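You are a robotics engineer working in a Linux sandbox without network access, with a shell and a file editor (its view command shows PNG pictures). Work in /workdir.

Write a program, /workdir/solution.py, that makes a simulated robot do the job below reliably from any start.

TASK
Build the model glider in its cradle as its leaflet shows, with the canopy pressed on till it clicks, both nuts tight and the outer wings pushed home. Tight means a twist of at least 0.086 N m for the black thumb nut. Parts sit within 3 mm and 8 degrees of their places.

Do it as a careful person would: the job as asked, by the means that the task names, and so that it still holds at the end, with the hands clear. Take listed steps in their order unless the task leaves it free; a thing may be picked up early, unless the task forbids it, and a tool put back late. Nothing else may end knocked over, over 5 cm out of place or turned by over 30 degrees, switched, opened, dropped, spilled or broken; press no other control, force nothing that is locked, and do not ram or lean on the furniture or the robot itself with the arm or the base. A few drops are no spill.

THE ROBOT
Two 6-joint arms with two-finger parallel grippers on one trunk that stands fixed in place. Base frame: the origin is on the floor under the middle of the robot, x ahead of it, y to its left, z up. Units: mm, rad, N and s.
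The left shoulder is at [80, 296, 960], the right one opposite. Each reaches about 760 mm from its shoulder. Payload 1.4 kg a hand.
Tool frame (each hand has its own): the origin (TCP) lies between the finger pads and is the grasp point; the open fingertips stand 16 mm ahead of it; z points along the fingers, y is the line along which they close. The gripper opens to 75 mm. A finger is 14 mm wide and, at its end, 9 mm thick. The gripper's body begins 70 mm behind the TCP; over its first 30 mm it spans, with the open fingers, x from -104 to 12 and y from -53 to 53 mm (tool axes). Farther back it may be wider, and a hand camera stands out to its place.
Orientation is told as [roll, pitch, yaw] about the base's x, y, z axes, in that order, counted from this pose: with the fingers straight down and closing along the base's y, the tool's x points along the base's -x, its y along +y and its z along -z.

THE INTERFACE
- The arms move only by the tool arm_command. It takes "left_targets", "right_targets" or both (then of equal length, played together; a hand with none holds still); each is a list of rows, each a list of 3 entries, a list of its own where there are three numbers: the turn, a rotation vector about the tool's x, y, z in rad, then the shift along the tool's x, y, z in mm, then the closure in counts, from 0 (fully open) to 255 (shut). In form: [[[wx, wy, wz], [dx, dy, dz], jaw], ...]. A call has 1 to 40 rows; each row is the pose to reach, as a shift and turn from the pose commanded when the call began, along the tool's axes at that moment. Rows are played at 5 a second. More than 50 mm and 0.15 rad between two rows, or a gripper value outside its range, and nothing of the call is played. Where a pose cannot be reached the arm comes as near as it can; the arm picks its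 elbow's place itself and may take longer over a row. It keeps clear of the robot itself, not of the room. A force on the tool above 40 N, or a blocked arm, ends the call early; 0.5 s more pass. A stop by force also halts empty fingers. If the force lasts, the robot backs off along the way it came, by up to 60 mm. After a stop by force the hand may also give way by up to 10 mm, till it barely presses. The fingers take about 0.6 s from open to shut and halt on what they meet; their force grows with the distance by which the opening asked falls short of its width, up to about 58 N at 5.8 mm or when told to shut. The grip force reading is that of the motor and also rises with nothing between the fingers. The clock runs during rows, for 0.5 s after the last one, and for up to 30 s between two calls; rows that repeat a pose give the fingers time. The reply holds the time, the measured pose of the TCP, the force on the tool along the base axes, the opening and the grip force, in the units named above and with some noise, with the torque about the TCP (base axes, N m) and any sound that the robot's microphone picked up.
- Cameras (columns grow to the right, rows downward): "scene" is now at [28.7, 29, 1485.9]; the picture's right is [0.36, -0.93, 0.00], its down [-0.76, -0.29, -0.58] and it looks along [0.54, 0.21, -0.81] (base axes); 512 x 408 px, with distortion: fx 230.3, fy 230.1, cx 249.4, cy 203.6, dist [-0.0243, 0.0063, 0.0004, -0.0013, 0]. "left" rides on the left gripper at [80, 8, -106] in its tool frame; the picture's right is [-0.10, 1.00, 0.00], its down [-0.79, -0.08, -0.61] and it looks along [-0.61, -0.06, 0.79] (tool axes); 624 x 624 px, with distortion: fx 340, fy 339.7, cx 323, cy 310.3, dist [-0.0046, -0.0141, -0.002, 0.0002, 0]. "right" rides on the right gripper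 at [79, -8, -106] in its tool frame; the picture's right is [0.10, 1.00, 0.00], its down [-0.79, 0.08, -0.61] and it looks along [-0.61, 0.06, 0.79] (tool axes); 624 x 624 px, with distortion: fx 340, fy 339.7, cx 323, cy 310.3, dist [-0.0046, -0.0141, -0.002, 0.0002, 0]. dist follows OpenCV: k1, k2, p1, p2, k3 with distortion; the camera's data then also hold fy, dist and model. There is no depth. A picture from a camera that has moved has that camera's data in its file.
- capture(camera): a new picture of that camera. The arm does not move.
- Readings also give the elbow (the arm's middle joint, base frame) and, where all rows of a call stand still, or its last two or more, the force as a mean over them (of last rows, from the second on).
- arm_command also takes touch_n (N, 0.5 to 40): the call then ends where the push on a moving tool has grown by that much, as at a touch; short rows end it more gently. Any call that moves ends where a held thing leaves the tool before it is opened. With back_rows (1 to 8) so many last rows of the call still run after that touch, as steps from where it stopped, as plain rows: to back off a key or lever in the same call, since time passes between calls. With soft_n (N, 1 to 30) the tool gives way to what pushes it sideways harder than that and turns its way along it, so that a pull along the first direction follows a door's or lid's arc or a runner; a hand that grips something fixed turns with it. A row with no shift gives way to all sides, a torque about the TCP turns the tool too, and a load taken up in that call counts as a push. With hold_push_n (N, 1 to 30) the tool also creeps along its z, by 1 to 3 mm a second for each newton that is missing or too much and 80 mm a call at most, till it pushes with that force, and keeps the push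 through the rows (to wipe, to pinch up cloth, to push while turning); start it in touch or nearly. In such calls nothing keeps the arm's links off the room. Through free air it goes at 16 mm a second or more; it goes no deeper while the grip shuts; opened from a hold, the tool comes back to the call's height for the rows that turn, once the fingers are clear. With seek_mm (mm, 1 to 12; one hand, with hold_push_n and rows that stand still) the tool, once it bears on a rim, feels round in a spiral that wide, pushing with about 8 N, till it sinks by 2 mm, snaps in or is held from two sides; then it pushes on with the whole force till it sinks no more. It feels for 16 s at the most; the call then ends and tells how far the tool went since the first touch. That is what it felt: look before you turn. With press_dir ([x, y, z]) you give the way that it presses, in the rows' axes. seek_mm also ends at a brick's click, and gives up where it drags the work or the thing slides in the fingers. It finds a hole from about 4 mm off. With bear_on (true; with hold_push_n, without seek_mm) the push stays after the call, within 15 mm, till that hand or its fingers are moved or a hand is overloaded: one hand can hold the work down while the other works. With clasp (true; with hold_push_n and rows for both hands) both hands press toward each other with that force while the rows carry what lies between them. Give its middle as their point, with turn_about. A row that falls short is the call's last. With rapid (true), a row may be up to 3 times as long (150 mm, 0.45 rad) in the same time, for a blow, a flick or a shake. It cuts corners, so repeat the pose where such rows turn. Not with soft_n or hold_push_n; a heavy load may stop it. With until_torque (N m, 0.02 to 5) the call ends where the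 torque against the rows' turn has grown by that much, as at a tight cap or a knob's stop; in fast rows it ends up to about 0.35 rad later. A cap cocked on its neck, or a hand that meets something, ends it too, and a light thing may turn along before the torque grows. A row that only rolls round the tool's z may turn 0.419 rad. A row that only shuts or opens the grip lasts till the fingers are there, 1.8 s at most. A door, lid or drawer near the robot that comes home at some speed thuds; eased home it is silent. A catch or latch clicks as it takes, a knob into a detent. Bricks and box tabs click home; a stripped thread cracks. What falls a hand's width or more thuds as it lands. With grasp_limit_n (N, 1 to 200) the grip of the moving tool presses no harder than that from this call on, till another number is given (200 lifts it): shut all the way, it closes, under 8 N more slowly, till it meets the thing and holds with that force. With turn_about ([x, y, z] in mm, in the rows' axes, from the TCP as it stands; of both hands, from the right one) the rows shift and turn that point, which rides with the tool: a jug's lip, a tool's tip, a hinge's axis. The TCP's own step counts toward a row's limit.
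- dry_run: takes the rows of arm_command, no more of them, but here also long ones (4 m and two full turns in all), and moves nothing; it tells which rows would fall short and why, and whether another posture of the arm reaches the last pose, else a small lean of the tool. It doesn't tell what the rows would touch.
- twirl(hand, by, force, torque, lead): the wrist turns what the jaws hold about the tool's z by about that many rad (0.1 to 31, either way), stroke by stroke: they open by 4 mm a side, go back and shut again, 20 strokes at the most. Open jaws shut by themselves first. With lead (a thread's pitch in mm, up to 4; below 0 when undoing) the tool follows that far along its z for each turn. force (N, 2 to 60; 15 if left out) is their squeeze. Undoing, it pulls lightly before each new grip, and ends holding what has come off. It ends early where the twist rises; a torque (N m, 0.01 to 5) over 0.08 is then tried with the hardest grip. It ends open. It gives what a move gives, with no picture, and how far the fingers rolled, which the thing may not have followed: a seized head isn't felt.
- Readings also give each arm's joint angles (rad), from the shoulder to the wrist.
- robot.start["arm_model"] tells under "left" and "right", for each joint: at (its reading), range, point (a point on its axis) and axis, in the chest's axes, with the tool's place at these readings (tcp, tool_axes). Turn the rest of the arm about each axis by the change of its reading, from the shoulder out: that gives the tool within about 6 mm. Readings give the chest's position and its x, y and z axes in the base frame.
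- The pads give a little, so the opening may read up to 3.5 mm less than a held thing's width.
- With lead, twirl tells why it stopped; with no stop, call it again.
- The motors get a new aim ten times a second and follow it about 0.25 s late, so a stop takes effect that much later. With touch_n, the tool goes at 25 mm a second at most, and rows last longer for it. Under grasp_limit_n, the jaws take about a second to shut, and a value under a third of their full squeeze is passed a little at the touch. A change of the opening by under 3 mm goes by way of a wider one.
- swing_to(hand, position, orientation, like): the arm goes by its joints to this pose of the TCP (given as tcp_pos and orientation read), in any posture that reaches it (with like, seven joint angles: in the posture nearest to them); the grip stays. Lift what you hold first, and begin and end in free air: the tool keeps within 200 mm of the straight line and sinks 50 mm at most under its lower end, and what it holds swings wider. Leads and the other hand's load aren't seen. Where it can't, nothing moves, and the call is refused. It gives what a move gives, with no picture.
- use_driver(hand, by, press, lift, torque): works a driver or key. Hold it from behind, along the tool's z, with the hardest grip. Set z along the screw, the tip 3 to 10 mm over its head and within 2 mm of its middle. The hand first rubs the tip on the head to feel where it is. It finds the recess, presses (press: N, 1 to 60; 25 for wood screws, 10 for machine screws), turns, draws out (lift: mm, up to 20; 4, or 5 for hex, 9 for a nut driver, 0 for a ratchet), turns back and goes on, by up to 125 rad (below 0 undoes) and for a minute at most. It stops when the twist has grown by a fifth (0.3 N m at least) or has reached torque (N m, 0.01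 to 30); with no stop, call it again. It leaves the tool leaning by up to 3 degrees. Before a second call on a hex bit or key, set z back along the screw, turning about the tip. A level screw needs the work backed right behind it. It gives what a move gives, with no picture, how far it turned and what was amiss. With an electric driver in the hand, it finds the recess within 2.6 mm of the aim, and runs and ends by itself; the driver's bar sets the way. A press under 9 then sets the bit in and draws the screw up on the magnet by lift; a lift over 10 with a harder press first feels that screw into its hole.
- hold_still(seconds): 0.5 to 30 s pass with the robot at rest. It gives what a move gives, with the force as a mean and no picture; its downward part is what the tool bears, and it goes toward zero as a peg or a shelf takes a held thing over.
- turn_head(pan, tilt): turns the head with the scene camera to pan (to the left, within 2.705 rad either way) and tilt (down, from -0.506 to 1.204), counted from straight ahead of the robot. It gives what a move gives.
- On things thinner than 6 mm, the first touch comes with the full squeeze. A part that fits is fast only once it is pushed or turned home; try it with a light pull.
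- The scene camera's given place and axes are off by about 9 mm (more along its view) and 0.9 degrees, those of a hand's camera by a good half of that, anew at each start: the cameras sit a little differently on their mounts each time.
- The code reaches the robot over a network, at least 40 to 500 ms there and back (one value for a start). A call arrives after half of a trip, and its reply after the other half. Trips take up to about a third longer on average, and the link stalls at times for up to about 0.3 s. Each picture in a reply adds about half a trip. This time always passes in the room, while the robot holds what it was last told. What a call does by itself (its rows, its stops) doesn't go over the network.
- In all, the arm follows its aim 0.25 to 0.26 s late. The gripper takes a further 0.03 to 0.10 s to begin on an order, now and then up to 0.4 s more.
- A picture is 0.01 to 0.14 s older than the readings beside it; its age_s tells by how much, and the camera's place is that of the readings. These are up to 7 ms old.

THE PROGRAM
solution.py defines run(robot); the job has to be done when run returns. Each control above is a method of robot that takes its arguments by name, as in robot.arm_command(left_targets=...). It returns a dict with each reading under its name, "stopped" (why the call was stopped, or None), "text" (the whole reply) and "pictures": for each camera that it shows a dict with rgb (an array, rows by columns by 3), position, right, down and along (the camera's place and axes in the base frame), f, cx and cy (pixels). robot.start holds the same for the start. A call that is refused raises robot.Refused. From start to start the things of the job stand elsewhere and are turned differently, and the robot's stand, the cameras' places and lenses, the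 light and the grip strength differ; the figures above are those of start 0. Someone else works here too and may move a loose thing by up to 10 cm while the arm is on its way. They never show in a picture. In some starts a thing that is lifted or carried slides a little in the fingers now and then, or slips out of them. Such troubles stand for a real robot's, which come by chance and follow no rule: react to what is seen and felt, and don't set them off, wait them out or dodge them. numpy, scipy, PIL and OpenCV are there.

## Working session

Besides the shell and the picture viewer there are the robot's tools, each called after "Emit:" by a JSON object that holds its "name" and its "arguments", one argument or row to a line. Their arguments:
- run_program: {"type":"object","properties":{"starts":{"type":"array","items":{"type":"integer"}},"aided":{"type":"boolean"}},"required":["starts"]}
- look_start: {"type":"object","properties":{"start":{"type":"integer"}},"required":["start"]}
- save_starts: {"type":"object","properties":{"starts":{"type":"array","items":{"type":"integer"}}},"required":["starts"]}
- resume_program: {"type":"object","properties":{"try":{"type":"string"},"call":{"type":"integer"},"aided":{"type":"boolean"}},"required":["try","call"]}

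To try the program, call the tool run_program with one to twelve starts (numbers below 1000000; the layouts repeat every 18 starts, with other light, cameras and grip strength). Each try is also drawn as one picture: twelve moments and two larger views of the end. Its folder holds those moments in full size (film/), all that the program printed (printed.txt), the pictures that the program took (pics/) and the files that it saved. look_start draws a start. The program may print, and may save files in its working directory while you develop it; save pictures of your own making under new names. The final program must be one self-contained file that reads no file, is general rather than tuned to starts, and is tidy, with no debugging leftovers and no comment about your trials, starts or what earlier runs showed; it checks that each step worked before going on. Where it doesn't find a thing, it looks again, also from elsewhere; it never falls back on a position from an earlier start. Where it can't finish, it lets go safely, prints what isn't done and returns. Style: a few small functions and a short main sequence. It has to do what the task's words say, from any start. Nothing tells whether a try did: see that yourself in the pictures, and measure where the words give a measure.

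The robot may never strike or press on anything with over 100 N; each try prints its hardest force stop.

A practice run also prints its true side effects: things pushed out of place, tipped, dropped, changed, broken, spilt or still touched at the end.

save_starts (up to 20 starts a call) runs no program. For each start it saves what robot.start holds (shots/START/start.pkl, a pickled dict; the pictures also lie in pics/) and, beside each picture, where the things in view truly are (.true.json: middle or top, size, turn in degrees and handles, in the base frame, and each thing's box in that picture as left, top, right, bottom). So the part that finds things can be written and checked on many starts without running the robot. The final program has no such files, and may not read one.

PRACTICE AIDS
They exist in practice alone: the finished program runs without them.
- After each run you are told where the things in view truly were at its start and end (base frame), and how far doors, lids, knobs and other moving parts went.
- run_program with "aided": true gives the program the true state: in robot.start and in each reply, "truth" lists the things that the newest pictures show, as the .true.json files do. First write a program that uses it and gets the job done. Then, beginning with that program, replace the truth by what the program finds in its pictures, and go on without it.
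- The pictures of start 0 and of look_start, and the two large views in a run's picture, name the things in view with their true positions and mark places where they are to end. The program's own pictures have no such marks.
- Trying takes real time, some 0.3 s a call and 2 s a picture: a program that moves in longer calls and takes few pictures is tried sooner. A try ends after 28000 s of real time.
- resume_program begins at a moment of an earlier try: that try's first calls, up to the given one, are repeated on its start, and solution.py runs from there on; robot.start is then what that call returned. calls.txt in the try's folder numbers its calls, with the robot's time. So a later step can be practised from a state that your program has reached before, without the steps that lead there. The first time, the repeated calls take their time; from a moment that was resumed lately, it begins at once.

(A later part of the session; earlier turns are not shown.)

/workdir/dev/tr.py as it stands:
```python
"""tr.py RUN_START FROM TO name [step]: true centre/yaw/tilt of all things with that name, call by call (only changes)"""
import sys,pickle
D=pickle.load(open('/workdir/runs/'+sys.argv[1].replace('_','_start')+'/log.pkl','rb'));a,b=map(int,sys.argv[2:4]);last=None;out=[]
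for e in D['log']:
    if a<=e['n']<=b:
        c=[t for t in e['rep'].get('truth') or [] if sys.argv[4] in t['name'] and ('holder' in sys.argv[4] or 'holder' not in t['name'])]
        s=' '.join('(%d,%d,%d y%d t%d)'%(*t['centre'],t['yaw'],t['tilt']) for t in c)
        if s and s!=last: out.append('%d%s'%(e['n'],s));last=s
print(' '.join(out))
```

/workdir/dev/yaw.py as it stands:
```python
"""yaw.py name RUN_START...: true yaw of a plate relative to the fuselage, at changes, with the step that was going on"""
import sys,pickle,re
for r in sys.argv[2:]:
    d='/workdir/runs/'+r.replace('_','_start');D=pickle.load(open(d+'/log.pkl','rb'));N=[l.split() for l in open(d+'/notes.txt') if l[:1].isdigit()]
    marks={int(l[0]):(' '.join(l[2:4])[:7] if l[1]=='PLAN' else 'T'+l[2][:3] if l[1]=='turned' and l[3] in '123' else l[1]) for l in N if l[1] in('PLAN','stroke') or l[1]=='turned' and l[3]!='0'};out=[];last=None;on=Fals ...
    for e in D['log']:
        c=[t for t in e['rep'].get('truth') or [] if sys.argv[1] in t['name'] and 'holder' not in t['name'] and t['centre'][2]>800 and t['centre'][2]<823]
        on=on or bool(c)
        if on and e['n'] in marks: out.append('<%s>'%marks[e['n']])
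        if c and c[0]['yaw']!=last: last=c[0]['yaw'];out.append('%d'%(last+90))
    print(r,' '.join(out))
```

```bash
cd /workdir; export OMP_NUM_THREADS=1; python3 dev/yaw.py "wing centre" 027_92 027_93 027_98 027_107 027_96 027_106 027_91 027_95 | cut -c1-400;  python3 dev/yaw.py "tailplane" 027_92 027_93 027_98 027_107 027_96 027_106 027_91 027_95 | cut -c1-400; sed -n '/^920 /,/^950 /p' runs/027_start98/notes.txt | cut -c1-170 | head -40
```

```text
027_92 0 <wing nu> <stroke> 1 0 1 0 <T6.0> 1 <T6.1> <T6.1> <turned> <tail nu> 0 1 0 <stroke> 1 0 1 0 1 0 <T6.0> 1 <T6.0> 0 <T6.0> 1 <turned> <fin rig> 0 1 <pod lef> 0 1 0 1 0 <green w> 1 0 <red win> <red win> 1 0 1 0 1 0
027_93 1 <wing nu> 0 <stroke> -1 -2 -1 -2 -1 -2 -1 -2 <T6.0> -1 -2 -1 -2 <T6.0> <T6.0> <turned> <tail nu> -1 -2 <stroke> -1 -2 -1 -2 <T6.0> <T6.0> <T6.0> -1 <turned> <fin lef> -2 -1 -2 <pod lef> -1 -2 <pod lef> <green w> <red win>
027_98 0 <wing nu> <stroke> -1 -2 <T6.0> <T6.0> <T6.0> <turned> <tail nu> <stroke> <stroke> <stroke> <stroke> <stroke> <stroke> <stroke> <stroke> <stroke> <stroke>
027_107 0 <wing nu> <stroke> 1 <T6.0> <T6.1> 0 <T6.1> 1 <turned> <tail nu> <tail nu> <stroke> 0 1 0 1 0 1 0 1 0 1 0 1 0 1 0 1 <stroke> 0 1 0 1 0 1 0 1 0 1 0 1
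027_96 1 <wing nu> 0 -1 0 <stroke> -1 0 -1 0 -1 0 -1 0 -1 0 <T6.0> <T6.0> <T6.0> <turned> <tail nu> <tail nu> <tail nu> <stroke> <stroke> <T4.6> <T4.6> <T4.6> <turned> <fin lef> <pod lef> <green w> <red win>
027_106 0 <wing nu> -1 <stroke> 0 -1 0 <T5.8> -2 <T6.1> -3 <T6.1> -2 -3 <T6.1> -2 <turned> <tail nu> -3 -2 <stroke> -3 -2 -3 -2 -3 -2 -3 -2 -3 -2 -3 -2 -3 <T6.0> -2 <T6.0> <T6.0> <turned> <fin rig> <fin rig> -3 -2 -3 -2 <pod lef> -3 -2 -3 <green w> -2 -3 -2 -3 -2 <green w> <red win> -3 -2 -3 <red win> -2 -3 -2
027_91 0 1 <wing nu> <stroke> 0 <T6.0> <T6.1> <T6.2> <T6.3> <T6.5> <T6.5> <T6.5> <turned> <tail nu> <stroke> <T5.9> <T6.0> <T6.0> <turned> <fin lef> <pod lef> <green w> <red win>
027_95 0 1 0 1 0 <wing nu> 1 <stroke> 0 -1 0 -1 0 -1 0 1 0 1 0 <T6.0> <T6.1> <T6.1> <turned> <tail nu> <stroke> <T6.0> <T6.1> <T6.1> <turned> <fin lef> <pod lef> <green w> <red win>
027_92 -48 3 <wing ce> <wing ce> 2 3 2 <wing nu> 3 2 <stroke> 3 2 1 0 1 <T6.0> <T6.1> <T6.1> <turned> <tail nu> <stroke> 0 1 0 1 0 1 0 <T6.0> <T6.0> <T6.0> <turned> <fin rig> <pod lef> <green w> <red win> <red win>
027_93 -63 -62 3 <wing ce> <wing nu> <stroke> 2 1 0 1 0 -1 <T6.0> 0 <T6.0> -1 <T6.0> 0 <turned> <tail nu> -1 <stroke> 0 -1 0 -1 0 -1 0 -1 0 -1 0 -1 0 -1 0 -1 0 -1 0 -1 0 -1 0 -1 0 -1 0 -1 0 -1 0 <T6.0> <T6.0> <T6.0> <turned> <fin lef> <pod lef> <pod lef> <green w> <red win>
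027_98 -49 -47 3 <wing ce> <wing nu> <stroke> 1 0 -1 0 <T6.0> <T6.0> <T6.0> <turned> <tail nu> <stroke> <stroke> <stroke> <stroke> <stroke> <stroke> <stroke> <stroke> <stroke> <stroke>
027_107 -49 -48 4 <wing ce> 3 <wing nu> <stroke> 2 1 0 1 0 1 0 1 0 1 0 <T6.0> 1 <T6.1> <T6.1> 2 <turned> <tail nu> <tail nu> 1 <stroke> 0 -1 0 1 0 1 2 1 2 3 2 3 4 3 1 -1 0 -1 -2 -1 1 0 -1 -2 -1 0 -1 0 -1 1 0 -1 -2 -1 0 1 2 3 2 3 1 2 1 2 3 2 1 2 4 1 0 1 3 -1 -2 0 1 2 3 2 3 2 1 2 3 2 1 0 -2 0 1 2 3 1 0 1 0 1 2 1 0 1 2 <stroke> 0 -1 2 1 0 -1 0 -1 0 -1 0 -2 -1 0 1 0 1 4 3 1 0 1 0 -1 0 -1 0 -1 0 -1 -2 
027_96 -34 -32 2 <wing ce> <wing nu> <stroke> 1 0 -1 0 -1 0 -1 0 -1 0 -1 0 <T6.0> -1 <T6.0> 0 <T6.0> <turned> <tail nu> <tail nu> <tail nu> <stroke> -1 0 -1 0 <stroke> -1 0 -1 0 -1 0 -1 0 -1 <T4.6> <T4.6> <T4.6> <turned> <fin lef> <pod lef> <green w> <red win>
027_106 0 <wing ce> <wing nu> <stroke> -1 0 1 0 1 0 1 <T5.8> <T6.1> <T6.1> <T6.1> <turned> <tail nu> <stroke> 0 1 0 <T6.0> <T6.0> <T6.0> <turned> <fin rig> <fin rig> <pod lef> <green w> <green w> <red win> <red win>
027_91 -63 -64 3 <wing ce> <wing nu> <stroke> 2 1 2 1 <T6.0> <T6.1> <T6.2> <T6.3> 0 <T6.5> -1 <T6.5> 0 -1 <T6.5> 0 <turned> <tail nu> -1 <stroke> 0 -1 1 0 -1 0 -1 0 -1 0 -1 0 -1 0 -1 0 -1 0 -1 0 -1 0 -1 0 -1 <T5.9> <T6.0> <T6.0> <turned> <fin lef> <pod lef> <green w> <red win>
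027_95 -34 -32 2 <wing ce> <wing nu> <stroke> 1 0 -1 0 -1 -2 -1 -2 <T6.0> <T6.1> -1 <T6.1> <turned> <tail nu> <stroke> 0 <T6.0> <T6.1> 1 0 <T6.1> <turned> <fin lef> <pod lef> <green w> 1 0 <red win>
920 FIT cradle q0.52 at [496.3 25.4 742.0] [0.0 0.3 -0.2] moved [1.0 -0.7 1.6] [0.0 0.3 0.4]
920 FIT cradle q0.52 at [496.1 24.9 742.1] [0.1 0.3 -0.1] moved [-0.2 -0.3 0.1] [0.0 0.0 0.1]
920 FIT fuselage q0.55 at [500.8 25.0 771.6] [0.5 0.0 -0.2] moved [-0.4 -0.5 0.1] [0.5 -0.3 0.1]
920 FIT tail nut q0.80 at [675.8 24.0 813.7] [0.0 0.4 14.8] moved [0.1 0.1 -0.7] [-0.6 0.4 0.0]
920 stroke right 8 [-2.7 -9.6 14.7 -1.3 1.7 0.8] slack 4.8 !!
922 poise r z826.5 err [-1.5 0.2 -1.0] rot [0.0 -0.2 0.0] lag [0.9 -0.5 -3.5] F [1 1 1] T [-0.01 0.04 -0.03] dj [-2 11 -11 7 2 -0] w28.3
923 poise r z826.3 err [-1.3 -0.7 -1.2] rot [-0.0 0.0 -0.1] lag [1.7 0.3 -2.7] F [-2 -2 0] T [-0.01 -0.04 0.00] dj [-2 13 -19 11 3 0] w28.3
926 TROUBLE tail nut the right hand has caught on something !!
927 open r z821.2  lag [1.0 0.3 0.0] F [-2 0 0] T [0.03 -0.04 0.01] dj [-2 20 -41 27 8 -3] w39.0
928 lift r z824.6 err [-1.5 -1.1 -4.6] rot [0.0 0.2 0.2] lag [4.7 2.2 13.1] F [-2 -0 0] T [-0.01 -0.02 -0.03] dj [0 2 -45 21 3 -7] w39.0
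929 lift r z848.1 err [-1.5 0.2 -3.0] rot [-0.0 0.4 0.3] lag [2.4 0.7 10.0] F [-1 0 -1] T [0.02 0.01 -0.02] dj [0 -11 -9 3 -3 -9] w39.0
932 FIT cradle q0.51 at [495.9 28.1 741.4] [0.5 -0.2 -0.6] moved [0.4 1.4 1.7] [0.5 -0.2 0.0]
932 FIT cradle q0.54 at [495.9 26.8 741.4] [0.7 -0.2 -0.2] moved [-0.0 -0.8 -0.0] [0.2 -0.0 0.4]
932 FIT fuselage q0.55 at [500.3 27.8 771.4] [0.5 -0.2 -0.7] moved [-0.1 -0.2 0.1] [0.0 0.0 -0.2]
932 FIT tail nut q0.79 at [675.3 25.2 813.8] [-0.1 0.5 14.3] moved [0.1 -0.0 -0.1] [-0.2 0.2 -0.0]
932 stroke right 8 [-2.7 -9.6 14.7 -1.3 1.7 0.8] slack 4.7 !!
934 poise r z826.7 err [0.1 -2.0 -1.1] rot [-0.1 -0.2 0.2] lag [-0.8 1.7 -3.4] F [2 1 0] T [-0.06 0.00 0.02] dj [4 9 -7 4 -5 -6] w28.0
935 poise r z825.6 err [-1.0 -1.1 -2.2] rot [-0.3 -0.0 0.0] lag [0.2 2.2 -1.6] F [-0 -1 1] T [0.01 -0.01 0.02] dj [3 8 -12 6 -1 -8] w28.0
939 shut r z826.1 err [1.3 -0.8 -1.8] rot [-0.2 -0.2 -0.5] lag [-0.7 1.0 3.7] F [1 1 -0] T [0.00 -0.03 0.02] dj [0 2 -19 21 8 -1] w16.1
940 turned 0.11 0 r z825.0 err [-0.6 -0.1 -2.9] rot [0.2 -0.5 0.7] lag [0.6 0.1 0.9] F [-3 -2 2] T [-0.01 -0.07 0.02] dj [3 -0 -13 21 -13 -7] w16.1
944 TROUBLE tail nut the right hand has caught on something !!
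945 open r z820.9  lag [2.3 0.2 3.2] F [-3 -0 1] T [-0.01 -0.06 0.02] dj [-0 7 -26 16 -4 -8] w38.2
946 lift r z826.8 err [0.1 -0.8 -2.1] rot [-0.1 0.3 0.1] lag [3.2 1.3 9.7] F [4 2 -2] T [-0.06 0.03 -0.03] dj [1 -11 -9 -2 -6 -10] w38.2
947 lift r z847.6 err [-1.4 -0.5 -3.3] rot [-0.1 0.3 -0.1] lag [2.6 1.2 10.0] F [0 -0 -0] T [0.02 -0.03 0.01] dj [1 -4 -26 17 -4 -7] w38.2
950 FIT cradle q0.52 at [495.5 28.6 741.8] [0.4 -0.2 -0.8] moved [-0.0 1.7 2.0] [0.4 -0.2 -0.1]
```

```bash
cd /workdir; awk '$1>=452 && $1<=575' runs/027_start107/notes.txt | cut -c1-150 | head -100; python3 dev/tr.py 027_107 450 600 "thumb nut" | cut -c1-1500
```

```text
452 FIT cradle q0.64 at [461.6 -74.1 739.3] [0.1 0.3 -0.2] moved [-5.4 -0.1 -1.1] [0.1 0.3 0.3]
452 FIT fuselage q0.67 at [466.2 -74.5 769.2] [-0.2 0.3 -0.0] moved [-0.2 -0.1 0.1] [-0.3 -0.0 0.1]
452 FIT wing centre q0.77 at [495.9 -74.3 814.6] [0.0 0.4 0.5] moved [-0.1 0.0 -0.2] [0.2 0.2 0.3]
452 FIT cradle q0.68 at [461.9 -73.8 738.9] [-0.1 0.2 -0.4] moved [-5.3 0.1 -1.4] [-0.1 0.2 0.1]
452 FIT fuselage q0.66 at [466.4 -74.3 768.8] [-0.0 0.2 -0.1] moved [-0.2 -0.3 0.2] [0.1 0.0 0.3]
452 FIT wing centre q0.77 at [496.0 -74.3 814.4] [0.1 0.4 0.5] moved [-0.0 0.0 -0.0] [0.2 0.2 0.1]
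452 HEADING wing centre 0.6 !!
453 FIT cradle q0.68 at [461.9 -73.5 738.7] [0.1 0.2 -0.4] moved [-5.2 0.3 -1.6] [0.1 0.2 0.0]
453 FIT fuselage q0.68 at [466.6 -73.5 768.5] [0.3 0.2 -0.3] moved [0.0 0.0 -0.1] [0.2 0.1 0.0]
453 FIT wing nut q0.99 at [486.4 -74.0 824.3] [0.3 -0.0 -0.4] moved [0.2 -0.1 0.2] [0.1 -0.2 -0.0]
453 SEATED? wing nut 0.99 [0.2 -0.1 0.2 0.1 -0.2 -0.0] !!
453 STATE wing nut t=912 cpu=104
453 PLAN tail nut right 2.3 [-7 -4 18 12 -44 28]  !!
455 FIT tail nut q0.49 at [411.7 261.4 737.9] [-0.0 0.0 14.3] moved [2.1 -5.1 -2.1] [-0.0 0.0 -0.5]
457 poise r z772.9 err [-3.9 0.3 -1.0] rot [-0.2 0.2 0.6] lag [3.0 -1.9 -5.2] F [-1 0 1] T [0.00 0.01 0.01] dj [-4 12 -6 -2 -5 -4] w29.6
458 poise r z772.7 err [-2.3 0.7 -1.2] rot [0.2 -0.0 0.5] lag [4.1 -2.6 -4.5] F [-1 -3 0] T [0.00 -0.01 0.02] dj [-6 17 -21 15 -9 -6] w29.6
459 FIT tail nut q0.96 at [412.1 263.2 738.2] [-0.0 0.1 14.4] moved [0.4 1.8 -1.8] [-0.1 0.0 0.2]
461 poise r z755.3 err [-2.1 -1.1 -1.1] rot [0.0 0.1 0.4] lag [1.4 -0.2 -4.8] F [-1 -2 0] T [0.01 0.02 -0.03] dj [-1 19 -23 12 -4 -3] w25.5
462 poise r z756.4 err [-2.5 1.1 0.1] rot [0.0 -0.0 0.4] lag [3.1 -1.9 -5.4] F [-2 -4 2] T [-0.08 0.04 0.01] dj [-5 19 -23 14 -5 -4] w25.5
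463 poise r z754.9 err [-1.0 -0.6 -1.4] rot [-0.4 0.0 0.1] lag [3.3 -1.2 -4.0] F [-2 -6 1] T [0.01 0.03 0.01] dj [-5 16 -20 9 -2 -5] w25.5
464 poise r z755.3 err [-0.5 -1.2 -1.0] rot [-0.4 0.1 0.1] lag [3.4 -0.4 -3.5] F [-2 -3 0] T [-0.05 -0.01 0.02] dj [-5 17 -21 7 -2 -7] w25.5
465 shut 17.8 r z755.4 err [-0.1 -0.9 -0.9] rot [-0.4 0.1 0.1] lag [2.9 -0.7 -3.6] F [-1 -2 1] T [0.00 -0.01 0.01] dj [-4 14 -15 3 -2 -8] w0.0
465 TROUBLE tail nut the fingers missed the tail nut !!
466 open r z755.3  lag [2.7 -1.6 -3.6] F [0 1 -0] T [0.00 0.00 -0.03] dj [-4 11 -9 3 -5 -4] w10.6
467 lift r z756.1 err [-1.4 -3.2 -7.3] rot [-0.8 0.4 -0.1] lag [4.5 2.6 10.2] F [-0 -0 0] T [0.05 -0.02 -0.02] dj [-4 -8 -15 5 -4 -4] w10.6
468 lift r z786.1 err [0.3 -1.2 0.8] rot [-0.1 0.0 -0.0] lag [2.7 1.3 6.3] F [2 4 -1] T [-0.02 0.00 -0.05] dj [-2 -3 -13 7 -4 -4] w10.6
474 FIT tail nut q1.00 at [609.6 -442.6 739.9] [-0.0 0.0 15.0] moved [0.0 0.0 0.0] [0.0 0.0 0.0]
476 FIT tail nut q1.35 at [606.1 368.5 739.9] [-0.0 0.0 121.4] moved [0.0 0.0 0.0] [0.0 0.0 0.0]
476 SURVEY  !!
476 STOPOVER tail nut left 4.9 [404.3 266.9 739.3 0.0 0.0 2.1] !!
478 FIT tail nut q0.78 at [602.5 371.4 738.4] [0.0 -0.0 121.9] moved [-3.6 2.8 -1.6] [0.0 0.0 0.4]
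478 TROUBLE tail nut there is no room to take the tail nut that way !!
478 STOPOVER tail nut left 4.6 [404.3 266.9 739.3 0.0 0.0 2.6] !!
480 FIT tail nut q0.77 at [607.0 372.4 739.1] [0.0 0.0 121.6] moved [4.5 1.0 -0.9] [-0.0 0.0 -0.3]
482 poise l z772.4 err [-1.8 -1.2 -3.3] rot [-0.1 0.4 -0.1] lag [0.9 1.1 0.2] F [-4 0 -0] T [-0.02 -0.01 0.00] dj [2 7 -14 5 1 0] w30.4
483 poise l z775.2 err [0.2 0.1 -0.5] rot [-0.1 -0.1 -0.0] lag [-0.1 0.6 -0.3] F [5 0 -0] T [0.02 0.07 0.02] dj [0 7 -13 8 3 1] w30.4
484 FIT tail nut q0.73 at [607.5 372.7 738.4] [-0.0 0.0 121.7] moved [0.6 0.3 -1.6] [-0.0 -0.0 0.1]
486 poise l z754.0 err [-1.5 -1.6 -2.9] rot [-0.1 0.2 -0.3] lag [-0.3 1.5 -2.2] F [4 0 -1] T [-0.04 0.03 -0.02] dj [2 17 -26 14 2 3] w25.3
487 poise l z756.7 err [-1.7 -0.8 -0.2] rot [-0.1 0.4 0.0] lag [0.2 1.8 -3.4] F [-3 -1 0] T [-0.01 0.01 -0.03] dj [2 13 -13 1 3 1] w25.3
488 poise l z751.6 err [-2.4 0.7 -5.3] rot [0.1 0.4 0.1] lag [1.9 0.8 1.9] F [-3 -2 1] T [0.05 0.02 0.03] dj [1 14 -35 18 0 1] w25.3
489 poise l z760.0 err [0.8 -0.3 3.1] rot [0.2 -0.1 -0.0] lag [-0.0 1.4 -2.9] F [3 0 -1] T [0.02 0.02 0.01] dj [3 14 -18 7 -2 -0] w25.3
490 shut 17.8 l z759.1 err [0.8 -0.5 2.2] rot [0.2 -0.2 -0.1] lag [-0.0 1.6 -2.0] F [0 -0 1] T [-0.02 0.02 -0.02] dj [3 17 -27 14 -2 1] w15.8
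491 lift l z762.2 err [-2.1 0.1 -5.0] rot [-0.0 0.4 0.1] lag [1.5 1.4 3.9] F [6 1 -1] T [0.03 0.01 -0.02] dj [3 10 -36 23 -2 -0] w15.8
492 lift l z783.4 err [-3.4 -0.2 -5.8] rot [-0.0 0.7 0.1] lag [1.8 1.3 3.6] F [-0 -1 -0] T [0.00 -0.03 0.00] dj [3 17 -49 28 -2 -3] w15.8
493 FIT tail nut q0.97 at [604.2 370.6 761.8] [0.7 0.5 121.7] moved [0.0 -0.2 -1.0] [-0.0 -0.1 -0.0]
495 FIT tail nut q0.96 at [403.9 265.2 773.5] [-0.3 0.3 150.0] moved [0.2 -0.2 -1.0] [-0.0 -0.1 0.0]
496 poise l z763.2 err [-1.3 0.1 -0.8] rot [-0.2 -0.1 0.1] lag [-1.0 0.4 -2.5] F [1 0 1] T [0.03 0.00 0.00] dj [-1 12 -6 5 4 -0] w15.8
497 poise l z762.8 err [-2.5 0.2 -1.3] rot [0.1 0.2 0.0] lag [1.1 0.2 -1.5] F [-0 0 0] T [0.00 0.04 0.00] dj [0 11 -11 6 2 -2] w15.8
498 poise l z763.6 err [-0.3 0.1 -0.5] rot [0.1 0.2 -0.1] lag [0.6 0.2 -1.4] F [0 -1 -0] T [-0.01 0.01 0.05] dj [0 8 -6 1 1 0] w15.8
501 open l z760.9  lag [0.5 -0.2 0.1] F [0 -0 0] T [-0.01 -0.01 -0.01] dj [-0 1 -3 2 -0 0] w26.9
502 lift l z768.0 err [-1.8 0.0 -0.9] rot [0.1 0.4 -0.1] lag [3.0 -0.4 3.4] F [0 -1 0] T [0.01 0.02 -0.03] dj [1 -8 -6 3 -1 1] w26.9
503 lift l z790.4 err [-0.7 0.2 -0.5] rot [0.1 0.2 0.0] lag [2.7 -0.4 4.2] F [-0 0 -0] T [0.03 0.00 -0.06] dj [1 -9 -6 5 -1 1] w26.9
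505 FIT tail nut q0.87 at [404.7 265.6 739.4] [0.0 0.0 150.1] moved [-0.1 -1.5 -0.6] [-0.0 0.0 0.1]
505 PLAN tail nut right 2.3 [2 8 18 -41 -31 -98]  !!
508 FIT tail nut q0.94 at [405.9 263.0 738.8] [-0.0 -0.0 149.9] moved [1.2 -2.6 -1.2] [0.0 -0.0 -0.1]
510 poise r z774.4 err [-3.9 1.0 -0.5] rot [0.1 -0.0 0.3] lag [3.1 -2.5 -5.8] F [1 4 -0] T [-0.04 0.03 0.03] dj [-6 15 -13 8 0 0] w29.8
511 poise r z773.3 err [-0.6 -1.9 -1.5] rot [-0.2 -0.1 0.0] lag [2.4 -0.5 -4.5] F [0 -0 -0] T [-0.03 0.04 -0.01] dj [-4 20 -27 16 2 -2] w29.8
512 FIT tail nut q0.97 at [405.5 264.6 738.4] [0.0 0.1 150.0] moved [-0.3 1.6 -1.6] [-0.1 0.0 0.1]
514 poise r z757.0 err [-1.7 -1.0 0.5] rot [0.1 -0.1 0.2] lag [1.0 -0.4 -6.3] F [0 0 1] T [-0.03 0.02 -0.03] dj [-2 21 -23 12 -0 -3] w25.8
515 poise r z754.3 err [-1.6 -1.6 -2.2] rot [-0.5 0.3 0.3] lag [1.9 0.7 -3.9] F [-1 -1 1] T [0.00 0.03 0.02] dj [-2 18 -21 4 -3 -5] w25.8
516 poise r z756.0 err [-0.3 0.4 -0.5] rot [0.1 -0.1 0.2] lag [1.7 -0.3 -4.4] F [-0 0 -0] T [-0.02 0.02 -0.01] dj [-2 18 -23 13 -3 -6] w25.8
517 shut 17.8 r z755.6 err [-0.1 0.4 -0.9] rot [0.1 -0.1 0.1] lag [1.5 -0.3 -4.0] F [-0 -2 0] T [0.02 -0.03 0.01] dj [-2 17 -23 14 -3 -6] w16.2
518 lift r z762.6 err [-0.8 0.1 -1.0] rot [0.1 -0.1 0.0] lag [3.5 1.8 5.8] F [2 4 -2] T [0.02 -0.04 -0.01] dj [-3 4 -29 20 -3 -6] w16.2
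519 lift r z785.1 err [-0.2 -1.7 -0.6] rot [0.0 0.1 0.0] lag [3.1 2.4 7.4] F [1 -0 -2] T [0.00 -0.02 0.00] dj [-2 2 -29 19 -5 -6] w16.2
520 FIT tail nut q0.97 at [405.1 263.2 767.5] [1.1 2.9 150.0] moved [0.8 0.2 -0.8] [-1.8 1.3 0.0]
520 outlook (-35, 0, 25) -0.84
522 FIT tail nut q0.95 at [605.5 -74.4 851.3] [0.7 -0.1 134.8] moved [0.9 0.1 -0.8] [-1.4 1.9 0.0]
522 FIT cradle q0.21 at [467.2 -74.1 738.4] [0.1 -0.0 -0.4] moved [0.0 -0.3 -1.6] [0.1 -0.0 0.1]
522 FIT cradle q0.70 at [461.4 -74.1 738.7] [0.0 0.9 -0.8] moved [-5.4 -0.8 -2.5] [0.0 0.9 -0.3]
522 FIT fuselage q0.71 at [466.5 -74.2 768.5] [0.1 0.9 -0.7] moved [0.0 -0.0 0.0] [0.1 0.0 0.1]
525 trim r z836.9 err [-0.6 1.9 0.1] rot [0.1 -0.1 0.2] lag [0.5 -1.2 -1.5] F [-1 -1 -0] T [0.04 0.03 0.01] dj [-2 5 -7 7 -2 -1] w16.2
526 FIT tail nut q0.93 at [641.4 -75.0 819.6] [1.2 0.2 134.5] moved [0.9 0.1 -0.8] [-1.4 1.9 0.0]
526 FIT cradle q0.60 at [461.7 -73.8 737.9] [-0.0 0.9 -0.7] moved [0.3 0.3 -0.8] [-0.0 0.0 0.0]
526 PECK tail nut [-1.2 1.0 0.0] st 0 left 11.9 !!
527 stir r z835.0 err [1.2 0.0 1.2] rot [0.1 -0.1 0.4] lag [-0.8 -1.2 -3.1] F [2 1 -1] T [0.01 -0.04 -0.01] dj [0 3 2 2 -8 -4] w16.2
528 FIT tail nut q0.89 at [643.1 -75.7 817.8] [1.0 0.2 134.7] moved [0.9 0.1 -0.8] [-1.4 1.9 0.0]
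528 FIT cradle q0.59 at [462.0 -74.5 738.1] [-0.0 0.9 -0.7] moved [0.7 -0.4 -0.6] [-0.0 0.0 0.0]
528 PECK tail nut [0.1 1.0 -0.0] st 0 left 10.0 !!
529 stir r z831.0 err [-0.5 0.2 -1.1] rot [0.0 0.2 0.4] lag [0.8 -1.4 -0.7] F [-4 -1 1] T [0.04 -0.02 0.00] dj [-1 3 -2 1 -5 -2] w16.2
530 FIT tail nut q0.71 at [641.9 -77.2 814.2] [1.2 0.3 134.6] moved [0.6 0.1 -0.8] [-1.3 1.7 0.0]
530 FIT cradle q0.58 at [461.8 -74.1 737.8] [-0.0 0.9 -0.7] moved [0.4 0.0 -1.0] [-0.0 0.0 0.0]
530 PECK tail nut [-0.8 -1.0 0.0] st 0 left 6.7 !!
531 stir r z828.8 err [0.2 0.1 0.3] rot [0.1 0.1 0.4] lag [0.1 -1.3 -2.2] F [-1 -0 0] T [-0.02 -0.03 0.02] dj [-1 3 1 -2 -6 -3] w16.2
532 FIT tail nut q0.62 at [642.4 -76.6 811.7] [1.3 0.3 134.7] moved [0.6 0.1 -0.8] [-1.3 1.7 0.0]
532 FIT tail nut q0.64 at [642.3 -76.7 811.7] [2.5 2.1 134.7] moved [0.5 0.1 -0.8] [-2.2 3.1 0.1]
532 FIT cradle q0.54 at [462.2 -74.0 737.9] [0.0 0.9 -0.7] moved [0.8 0.2 -0.8] [-0.0 0.0 0.0]
532 PECK tail nut [-0.7 -0.4 0.0] st 0 left 4.0 !!
533 stir r z828.4 err [0.8 0.3 2.5] rot [0.3 -0.3 0.4] lag [-0.4 -1.4 -4.4] F [-1 -0 1] T [0.01 -0.01 -0.01] dj [-0 9 -6 8 -7 -3] w16.2
534 FIT tail nut q0.61 at [643.6 -75.6 810.9] [0.8 -0.1 134.7] moved [0.5 0.1 -0.8] [-1.3 1.6 0.0]
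534 FIT tail nut q0.63 at [643.4 -75.7 811.0] [1.8 1.7 134.7] moved [0.4 0.0 -0.7] [-2.3 2.9 0.0]
534 FIT cradle q0.52 at [461.3 -73.5 738.1] [-0.0 0.9 -0.7] moved [-0.1 0.6 -0.6] [-0.0 0.0 0.0]
534 PECK tail nut [1.5 0.1 -0.0] st 1 left 3.1 !!
535 stir r z825.0 err [0.6 -1.0 -0.1] rot [0.1 0.1 0.4] lag [-0.7 0.0 -2.5] F [-3 -1 0] T [-0.02 0.03 -0.02] dj [2 4 -1 2 -9 -6] w16.2
536 FIT tail nut q0.54 at [642.0 -76.4 807.7] [1.2 0.1 134.8] moved [0.6 -0.0 -0.8] [-1.1 1.5 0.0]
536 FIT tail nut q0.57 at [642.2 -76.3 807.7] [2.2 1.6 134.8] moved [1.0 0.1 -0.9] [-1.9 2.7 0.0]
536 FIT cradle q0.59 at [462.2 -74.0 737.7] [-0.0 0.9 -0.7] moved [0.8 0.2 -1.1] [-0.0 0.0 0.0]
536 PECK tail nut [-1.1 -0.2 0.0] st 0 left 0.4 !!
537 stir r z821.9 err [0.8 -0.2 0.8] rot [0.0 0.1 0.5] lag [-0.5 -1.0 -2.7] F [2 -0 1] T [0.04 0.02 0.01] dj [0 2 5 -4 -7 -6] w16.2
538 FIT tail nut q0.46 at [641.9 -76.8 804.6] [1.2 0.3 134.7] moved [0.4 0.0 -0.8] [-1.0 1.5 0.0]
538 FIT tail nut q0.50 at [641.9 -76.9 804.6] [2.3 2.3 134.7] moved [0.5 0.0 -0.8] [-2.2 2.9 0.0]
450(401,269,745 y168 t0) (480,-70,831 y-144 t0) 465(598,372,745 y-34 t180) (480,-70,831 y-144 t0) 490(599,372,746 y-33 t180) (480,-70,831 y-144 t0) 491(596,372,747 y-33 t180) (480,-70,831 y-144 t0) 492(595,371,769 y-33 t180) (480,-70,831 y-144 t0) 494(394,269,779 y-4 t180) (480,-70,831 y-144 t0) 495(393,269,779 y-4 t180) (480,-70,831 y-144 t0) 496(392,269,748 y-4 t180) (480,-70,831 y-144 t0) 497(391,270,747 y-4 t180) (480,-70,831 y-144 t0) 498(393,269,748 y-4 t180) (480,-70,831 y-144 t0) 499(394,269,746 y-4 t180) (480,-70,831 y-144 t0) 517(395,269,746 y-4 t179) 518(395,268,751 y-4 t179) 519(395,268,774 y-4 t179) 521(600,-68,861 y-19 t178) 523(636,-67,860 y-20 t178) 524(636,-68,835 y-20 t179) 525(636,-68,830 y-20 t178) 527(637,-68,828 y-19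 t178) 529(637,-70,825 y-20 t179) 531(637,-70,823 y-19 t179) 532(637,-70,822 y-19 t179) 533(639,-69,822 y-19 t178) 535(636,-69,819 y-19 t179) 537(637,-70,815 y-19 t179) 539(637,-70,814 y-19 t179) 543(637,-70,814 y-19 t180) 545(637,-69,814 y-19 t180) 555(636,-69,814 y-15 t179) 556(635,-69,814 y-84 t179) 557(635,-69,814 y-84 t180) 560(635,-69,814 y-84 t179) 561(635,-69,818 y-152 t179) 562(635,-69,814 y-152 t180) 565(635,-69,814 y-151 t179) 566(635,-69,817 y140 t179) 567(636,-69,814 y140 t180) 569(635,-69,814 y142 t179) 570(635,-69,817 y74 t179) 571(635,-69,814 y74 t180) 573(636,-69,813 y74 t180) 574(635,-69,814 y5 t178) 575(635,-69,814 y5 t180) 578(635,-69,817 y-63 t178) 579(635,-69,814 y-63 t180) 581(635,-70,814 y-63 t180) 583(635,-69,814 y-65
```

```bash
cd /workdir; export OMP_NUM_THREADS=1; cat dev/jt.py | head -30; grep -h -E '^(5[4-9][0-9]) (shut|turned)' runs/027_start93/notes.txt | cut -c1-140 | head -14; echo; awk '$1>=602 && $1<=630' runs/027_start96/notes.txt | grep -v FIT | cut -c1-150 | tail -12; for s in 92 93 98 107 96 106 91 95; do echo "== $s"; grep -h -E "TROUBLE|SURVEY|DIVERGED" runs/027_start$s/notes.txt | cut -c1-90 | grep -v caught | head -12; done
```

```text
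"""joint-level command/reading history of dev runs"""
import sys,pickle,re,numpy as np; sys.path.insert(0,'/workdir/dev')
import lib
from scipy.spatial.transform import Rotation as R
L=lib.load(40)
def history(run):
    D=pickle.load(open('/workdir/runs/%s/log.pkl'%run,'rb'))['log'];cmd={};last={};out=[]
    for l in D:
        rep=l['rep'];Q={}
        for h,s in(('left',1),('right',-1)):
            if h+'_tcp_pos' in rep: Q[h]=L.pose(np.array(rep[h+'_tcp_pos'])-(60,300*s,960),R.from_euler('xyz',rep[h+'_orientation']).as_matrix()@L.DOWN)
        if l['name']=='swing_to':
            h=l['kw']['hand'];s=1 if h=='left' else -1
            cmd[h]=L.pose(np.array(l['kw']['position'])-(60,300*s,960),R.from_euler('xyz',l['kw']['orientation']).as_matrix()@L.DOWN)
        if l['name']=='arm_command':
            h='left' if 'left_targets' in l['kw'] else 'right';rows=l['kw'][h+'_targets']
            if h in cmd:
                a0=cmd[h];path=[L.inverse(a0@L.from_step(np.r_[r[1],r[0]])) for r in rows];cmd[h]=a0@L.from_step(np.r_[rows[-1][1],rows[-1][0]])
                if rep.get('stopped'): cmd[h]=Q[h]
                elif h in last: out.append(dict(n=l['n'],h=h,a0=L.inverse(a0),a1=path[-1],path=np.array(path),q0=L.inverse(last[h]),q1=L.inverse(Q[h]),F=np.array(rep[h+'_wrist_force']),jaw=rows[-1][2],qr=rep.get(h+'_joint angles'),t=rep['time']))
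        last.update(Q)
    return out
if __name__=='__main__':
    import cv2
    H=[x for s in (14,0,12,5,9) for x in history('018_start%d'%s)];print(len(H))
    pickle.dump(H,open('/tmp/H.pkl','wb'))
    H=[x for x in H if abs(x['a1']-x['a0']).max()<0.05 and np.linalg.norm(x['F'])<5]
    ims=[]
    for j in range(6):
        im=np.full((420,420,3),255,'u1');S=10
543 shut l z829.6 err [0.5 -1.6 0.4] rot [-0.1 0.2 0.1] lag [0.2 1.4 -1.7] F [-2 1 0] T [-0.02 -0.06 -0.02] dj [3 -7 23 -22 -2 -2] w15.9
544 turned 0.09 0 l z829.4 err [-0.1 -2.0 0.1] rot [0.3 -0.3 0.2] lag [0.1 2.0 -2.1] F [-1 1 0] T [0.01 -0.07 -0.01] dj [6 4 -1 2 -11 -4] w1
547 shut l z830.1 err [0.2 0.7 0.9] rot [-0.1 -0.1 -0.3] lag [-1.4 -0.1 -7.0] F [-1 0 0] T [0.01 0.01 -0.02] dj [-2 12 0 -2 6 4] w16.5
548 turned 0.19 0 l z830.1 err [-0.3 -1.4 0.9] rot [0.3 -0.4 0.1] lag [0.3 1.4 -2.9] F [-5 2 -2] T [-0.03 -0.20 0.02] dj [5 10 -10 6 -10 -1]
551 shut l z828.7 err [-0.2 -0.5 -0.4] rot [-0.1 0.0 0.0] lag [-1.0 1.1 -5.7] F [-2 1 0] T [-0.02 -0.01 0.01] dj [1 6 6 -5 1 -2] w16.3
552 turned 0.28 0 l z829.0 err [-0.1 -1.6 -0.2] rot [0.6 -0.1 0.2] lag [0.1 1.6 -1.8] F [6 -2 1] T [0.05 0.10 0.03] dj [6 -5 20 -17 -13 -1] 
555 shut l z829.7 err [-0.6 -1.5 0.6] rot [-0.2 -0.1 -0.2] lag [-0.6 2.1 -6.7] F [-0 1 0] T [-0.01 0.07 -0.03] dj [2 10 3 -3 3 -0] w16.3
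556 turned 0.38 0 l z829.6 err [-0.7 -0.7 0.5] rot [0.3 -0.2 0.1] lag [0.7 0.7 -2.5] F [-3 0 -2] T [-0.01 -0.16 0.02] dj [3 9 -8 1 -7 -1] w1
561 shut l z828.7 err [-0.0 -2.1 -0.4] rot [-0.0 -0.1 0.0] lag [-1.1 1.1 -2.4] F [-0 0 0] T [0.02 0.07 0.03] dj [0 -2 11 -6 2 -1] w16.2
562 turned 0.47 0 l z828.1 err [-0.9 -3.2 -1.0] rot [0.4 -0.1 0.2] lag [0.9 3.2 -1.0] F [-6 2 0] T [-0.02 -0.08 -0.04] dj [8 -2 10 -7 -13 -5
565 shut l z828.5 err [0.7 -1.6 -0.5] rot [-0.1 -0.3 -0.3] lag [-1.8 2.2 -5.6] F [1 -0 1] T [0.07 0.05 0.01] dj [2 5 7 1 1 3] w16.2
566 turned 0.57 0 l z828.1 err [0.4 -2.2 -1.0] rot [0.2 -0.1 -0.1] lag [-0.4 2.2 -1.1] F [-8 3 -1] T [0.00 -0.18 0.05] dj [4 -8 20 -11 -4 1]
569 shut l z828.7 err [0.4 -1.0 -0.2] rot [-0.2 0.1 -0.2] lag [-1.6 1.6 -5.8] F [1 0 0] T [0.01 0.09 -0.04] dj [-0 3 14 -9 5 1] w16.6
570 turned 0.66 0 l z829.9 err [-0.5 -1.6 0.9] rot [0.3 -0.4 0.5] lag [0.5 1.6 -2.9] F [-2 1 -1] T [0.04 -0.07 -0.01] dj [6 14 -17 11 -15 -7

602 stroke left 23 [-4.9 -5.1 18.6 -1.0 2.3 0.4] slack 5.1 !!
604 poise l z831.2 err [-0.8 0.2 1.8] rot [0.1 -0.1 0.5] lag [-0.9 0.3 -7.3] F [2 -0 -0] T [0.02 0.05 -0.02] dj [2 14 1 -6 -8 -7] w28.2
608 shut l z828.5 err [-0.1 -0.4 -1.2] rot [0.1 -0.1 0.1] lag [-0.4 -0.7 2.2] F [2 -0 1] T [0.00 0.03 0.00] dj [-2 -7 5 -2 1 -8] w16.7
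609 turned 0.35 0 l z827.4 err [-0.9 1.6 -2.4] rot [0.6 -0.2 0.4] lag [0.7 -1.6 0.3] F [-3 -0 0] T [0.03 -0.08 0.02] dj [1 15 -29 19 -13 -6] w16.3
612 shut l z829.2 err [1.5 0.6 -0.3] rot [0.1 -0.2 0.5] lag [-2.4 -0.1 -4.6] F [1 -2 1] T [0.01 0.04 -0.04] dj [-1 -4 24 -15 -4 -8] w16.4
613 turned 0.70 0 l z828.7 err [-0.6 1.1 -1.0] rot [-0.0 -0.5 0.7] lag [0.3 -1.1 -1.1] F [1 -1 0] T [0.02 0.04 0.01] dj [-1 27 -50 40 -4 -14] w16.4
618 shut l z828.7 err [0.1 -0.3 -0.6] rot [0.2 -0.1 0.1] lag [-1.8 -1.2 -3.4] F [-1 0 0] T [-0.03 -0.05 0.02] dj [-4 11 -10 10 2 -2] w16.6
619 turned 1.05 0 l z827.8 err [-0.6 1.9 -1.6] rot [0.6 -0.0 0.7] lag [0.4 -1.9 -0.4] F [1 -0 -1] T [0.01 -0.10 0.05] dj [0 14 -23 15 -13 -12] w16.4
624 shut l z827.5 err [0.7 0.1 -1.7] rot [0.0 -0.2 0.1] lag [-2.4 -2.9 -2.1] F [0 -1 -0] T [0.01 -0.10 0.04] dj [-6 11 -15 15 -5 -6] w16.5
625 turned 1.40 0 l z825.8 err [-0.2 1.5 -3.4] rot [0.4 -0.0 0.1] lag [0.0 -1.5 1.4] F [-7 0 0] T [0.03 -0.28 0.01] dj [-0 1 -6 4 -8 0] w16.4
629 TROUBLE tail nut the left hand has caught on something !!
630 open l z826.3  lag [-0.2 -2.6 -3.2] F [-1 1 -1] T [-0.03 0.03 0.03] dj [-4 12 -11 1 -4 -7] w38.2
== 92
49 SURVEY fusela 1.00 batter 0.98 fin 1.08 !!
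284 TROUBLE wing centre there is no room to take the wing centre that way !!
885 TROUBLE red wing the right arm was stopped: stopped in row 8 (right hand): the held th
891 SURVEY  !!
== 93
53 SURVEY batter 1.03 weight 1.04 fin 1.06 pod 1.06 red wi 0.99 !!
999 TROUBLE pod the pod does not go in !!
== 98
67 SURVEY fusela 1.08 weight 1.03 tailpl 1.04 !!
299 TROUBLE weight the weight does not go in !!
468 TROUBLE weight the weight does not go in !!
== 107
49 SURVEY weight 1.00 fin 1.06 red wi 1.01 !!
465 TROUBLE tail nut the fingers missed the tail nut !!
476 SURVEY  !!
478 TROUBLE tail nut there is no room to take the tail nut that way !!
851 TROUBLE tail nut the tail nut does not come tight !!
1154 TROUBLE tail nut the tail nut does not come tight !!
1160 TROUBLE tail nut the tail nut is not on its stud !!
1227 SURVEY tail n 0.72 !!
1227 TROUBLE tail nut the tail nut could not be found !!
== 96
57 SURVEY weight 0.98 canopy 1.09 !!
564 TROUBLE tail nut the tail nut lies elsewhere !!
566 TROUBLE tail nut the tail nut lies elsewhere !!
== 106
49 SURVEY batter 1.07 weight 1.04 wing n 0.98 fin 1.09 pod 1.06 red wi 1.02 !!
639 TROUBLE fin something is in the way of the right hand !!
814 TROUBLE green wing the green wing does not go in !!
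819 TROUBLE green wing something is in the way of the right hand !!
962 TROUBLE red wing the red wing does not go in !!
== 91
61 SURVEY weight 1.00 pod 1.10 !!
== 95
49 SURVEY batter 1.03 weight 1.07 canopy 0.95 tailpl 1.08 fin 1.04 pod 1.09 !!
```

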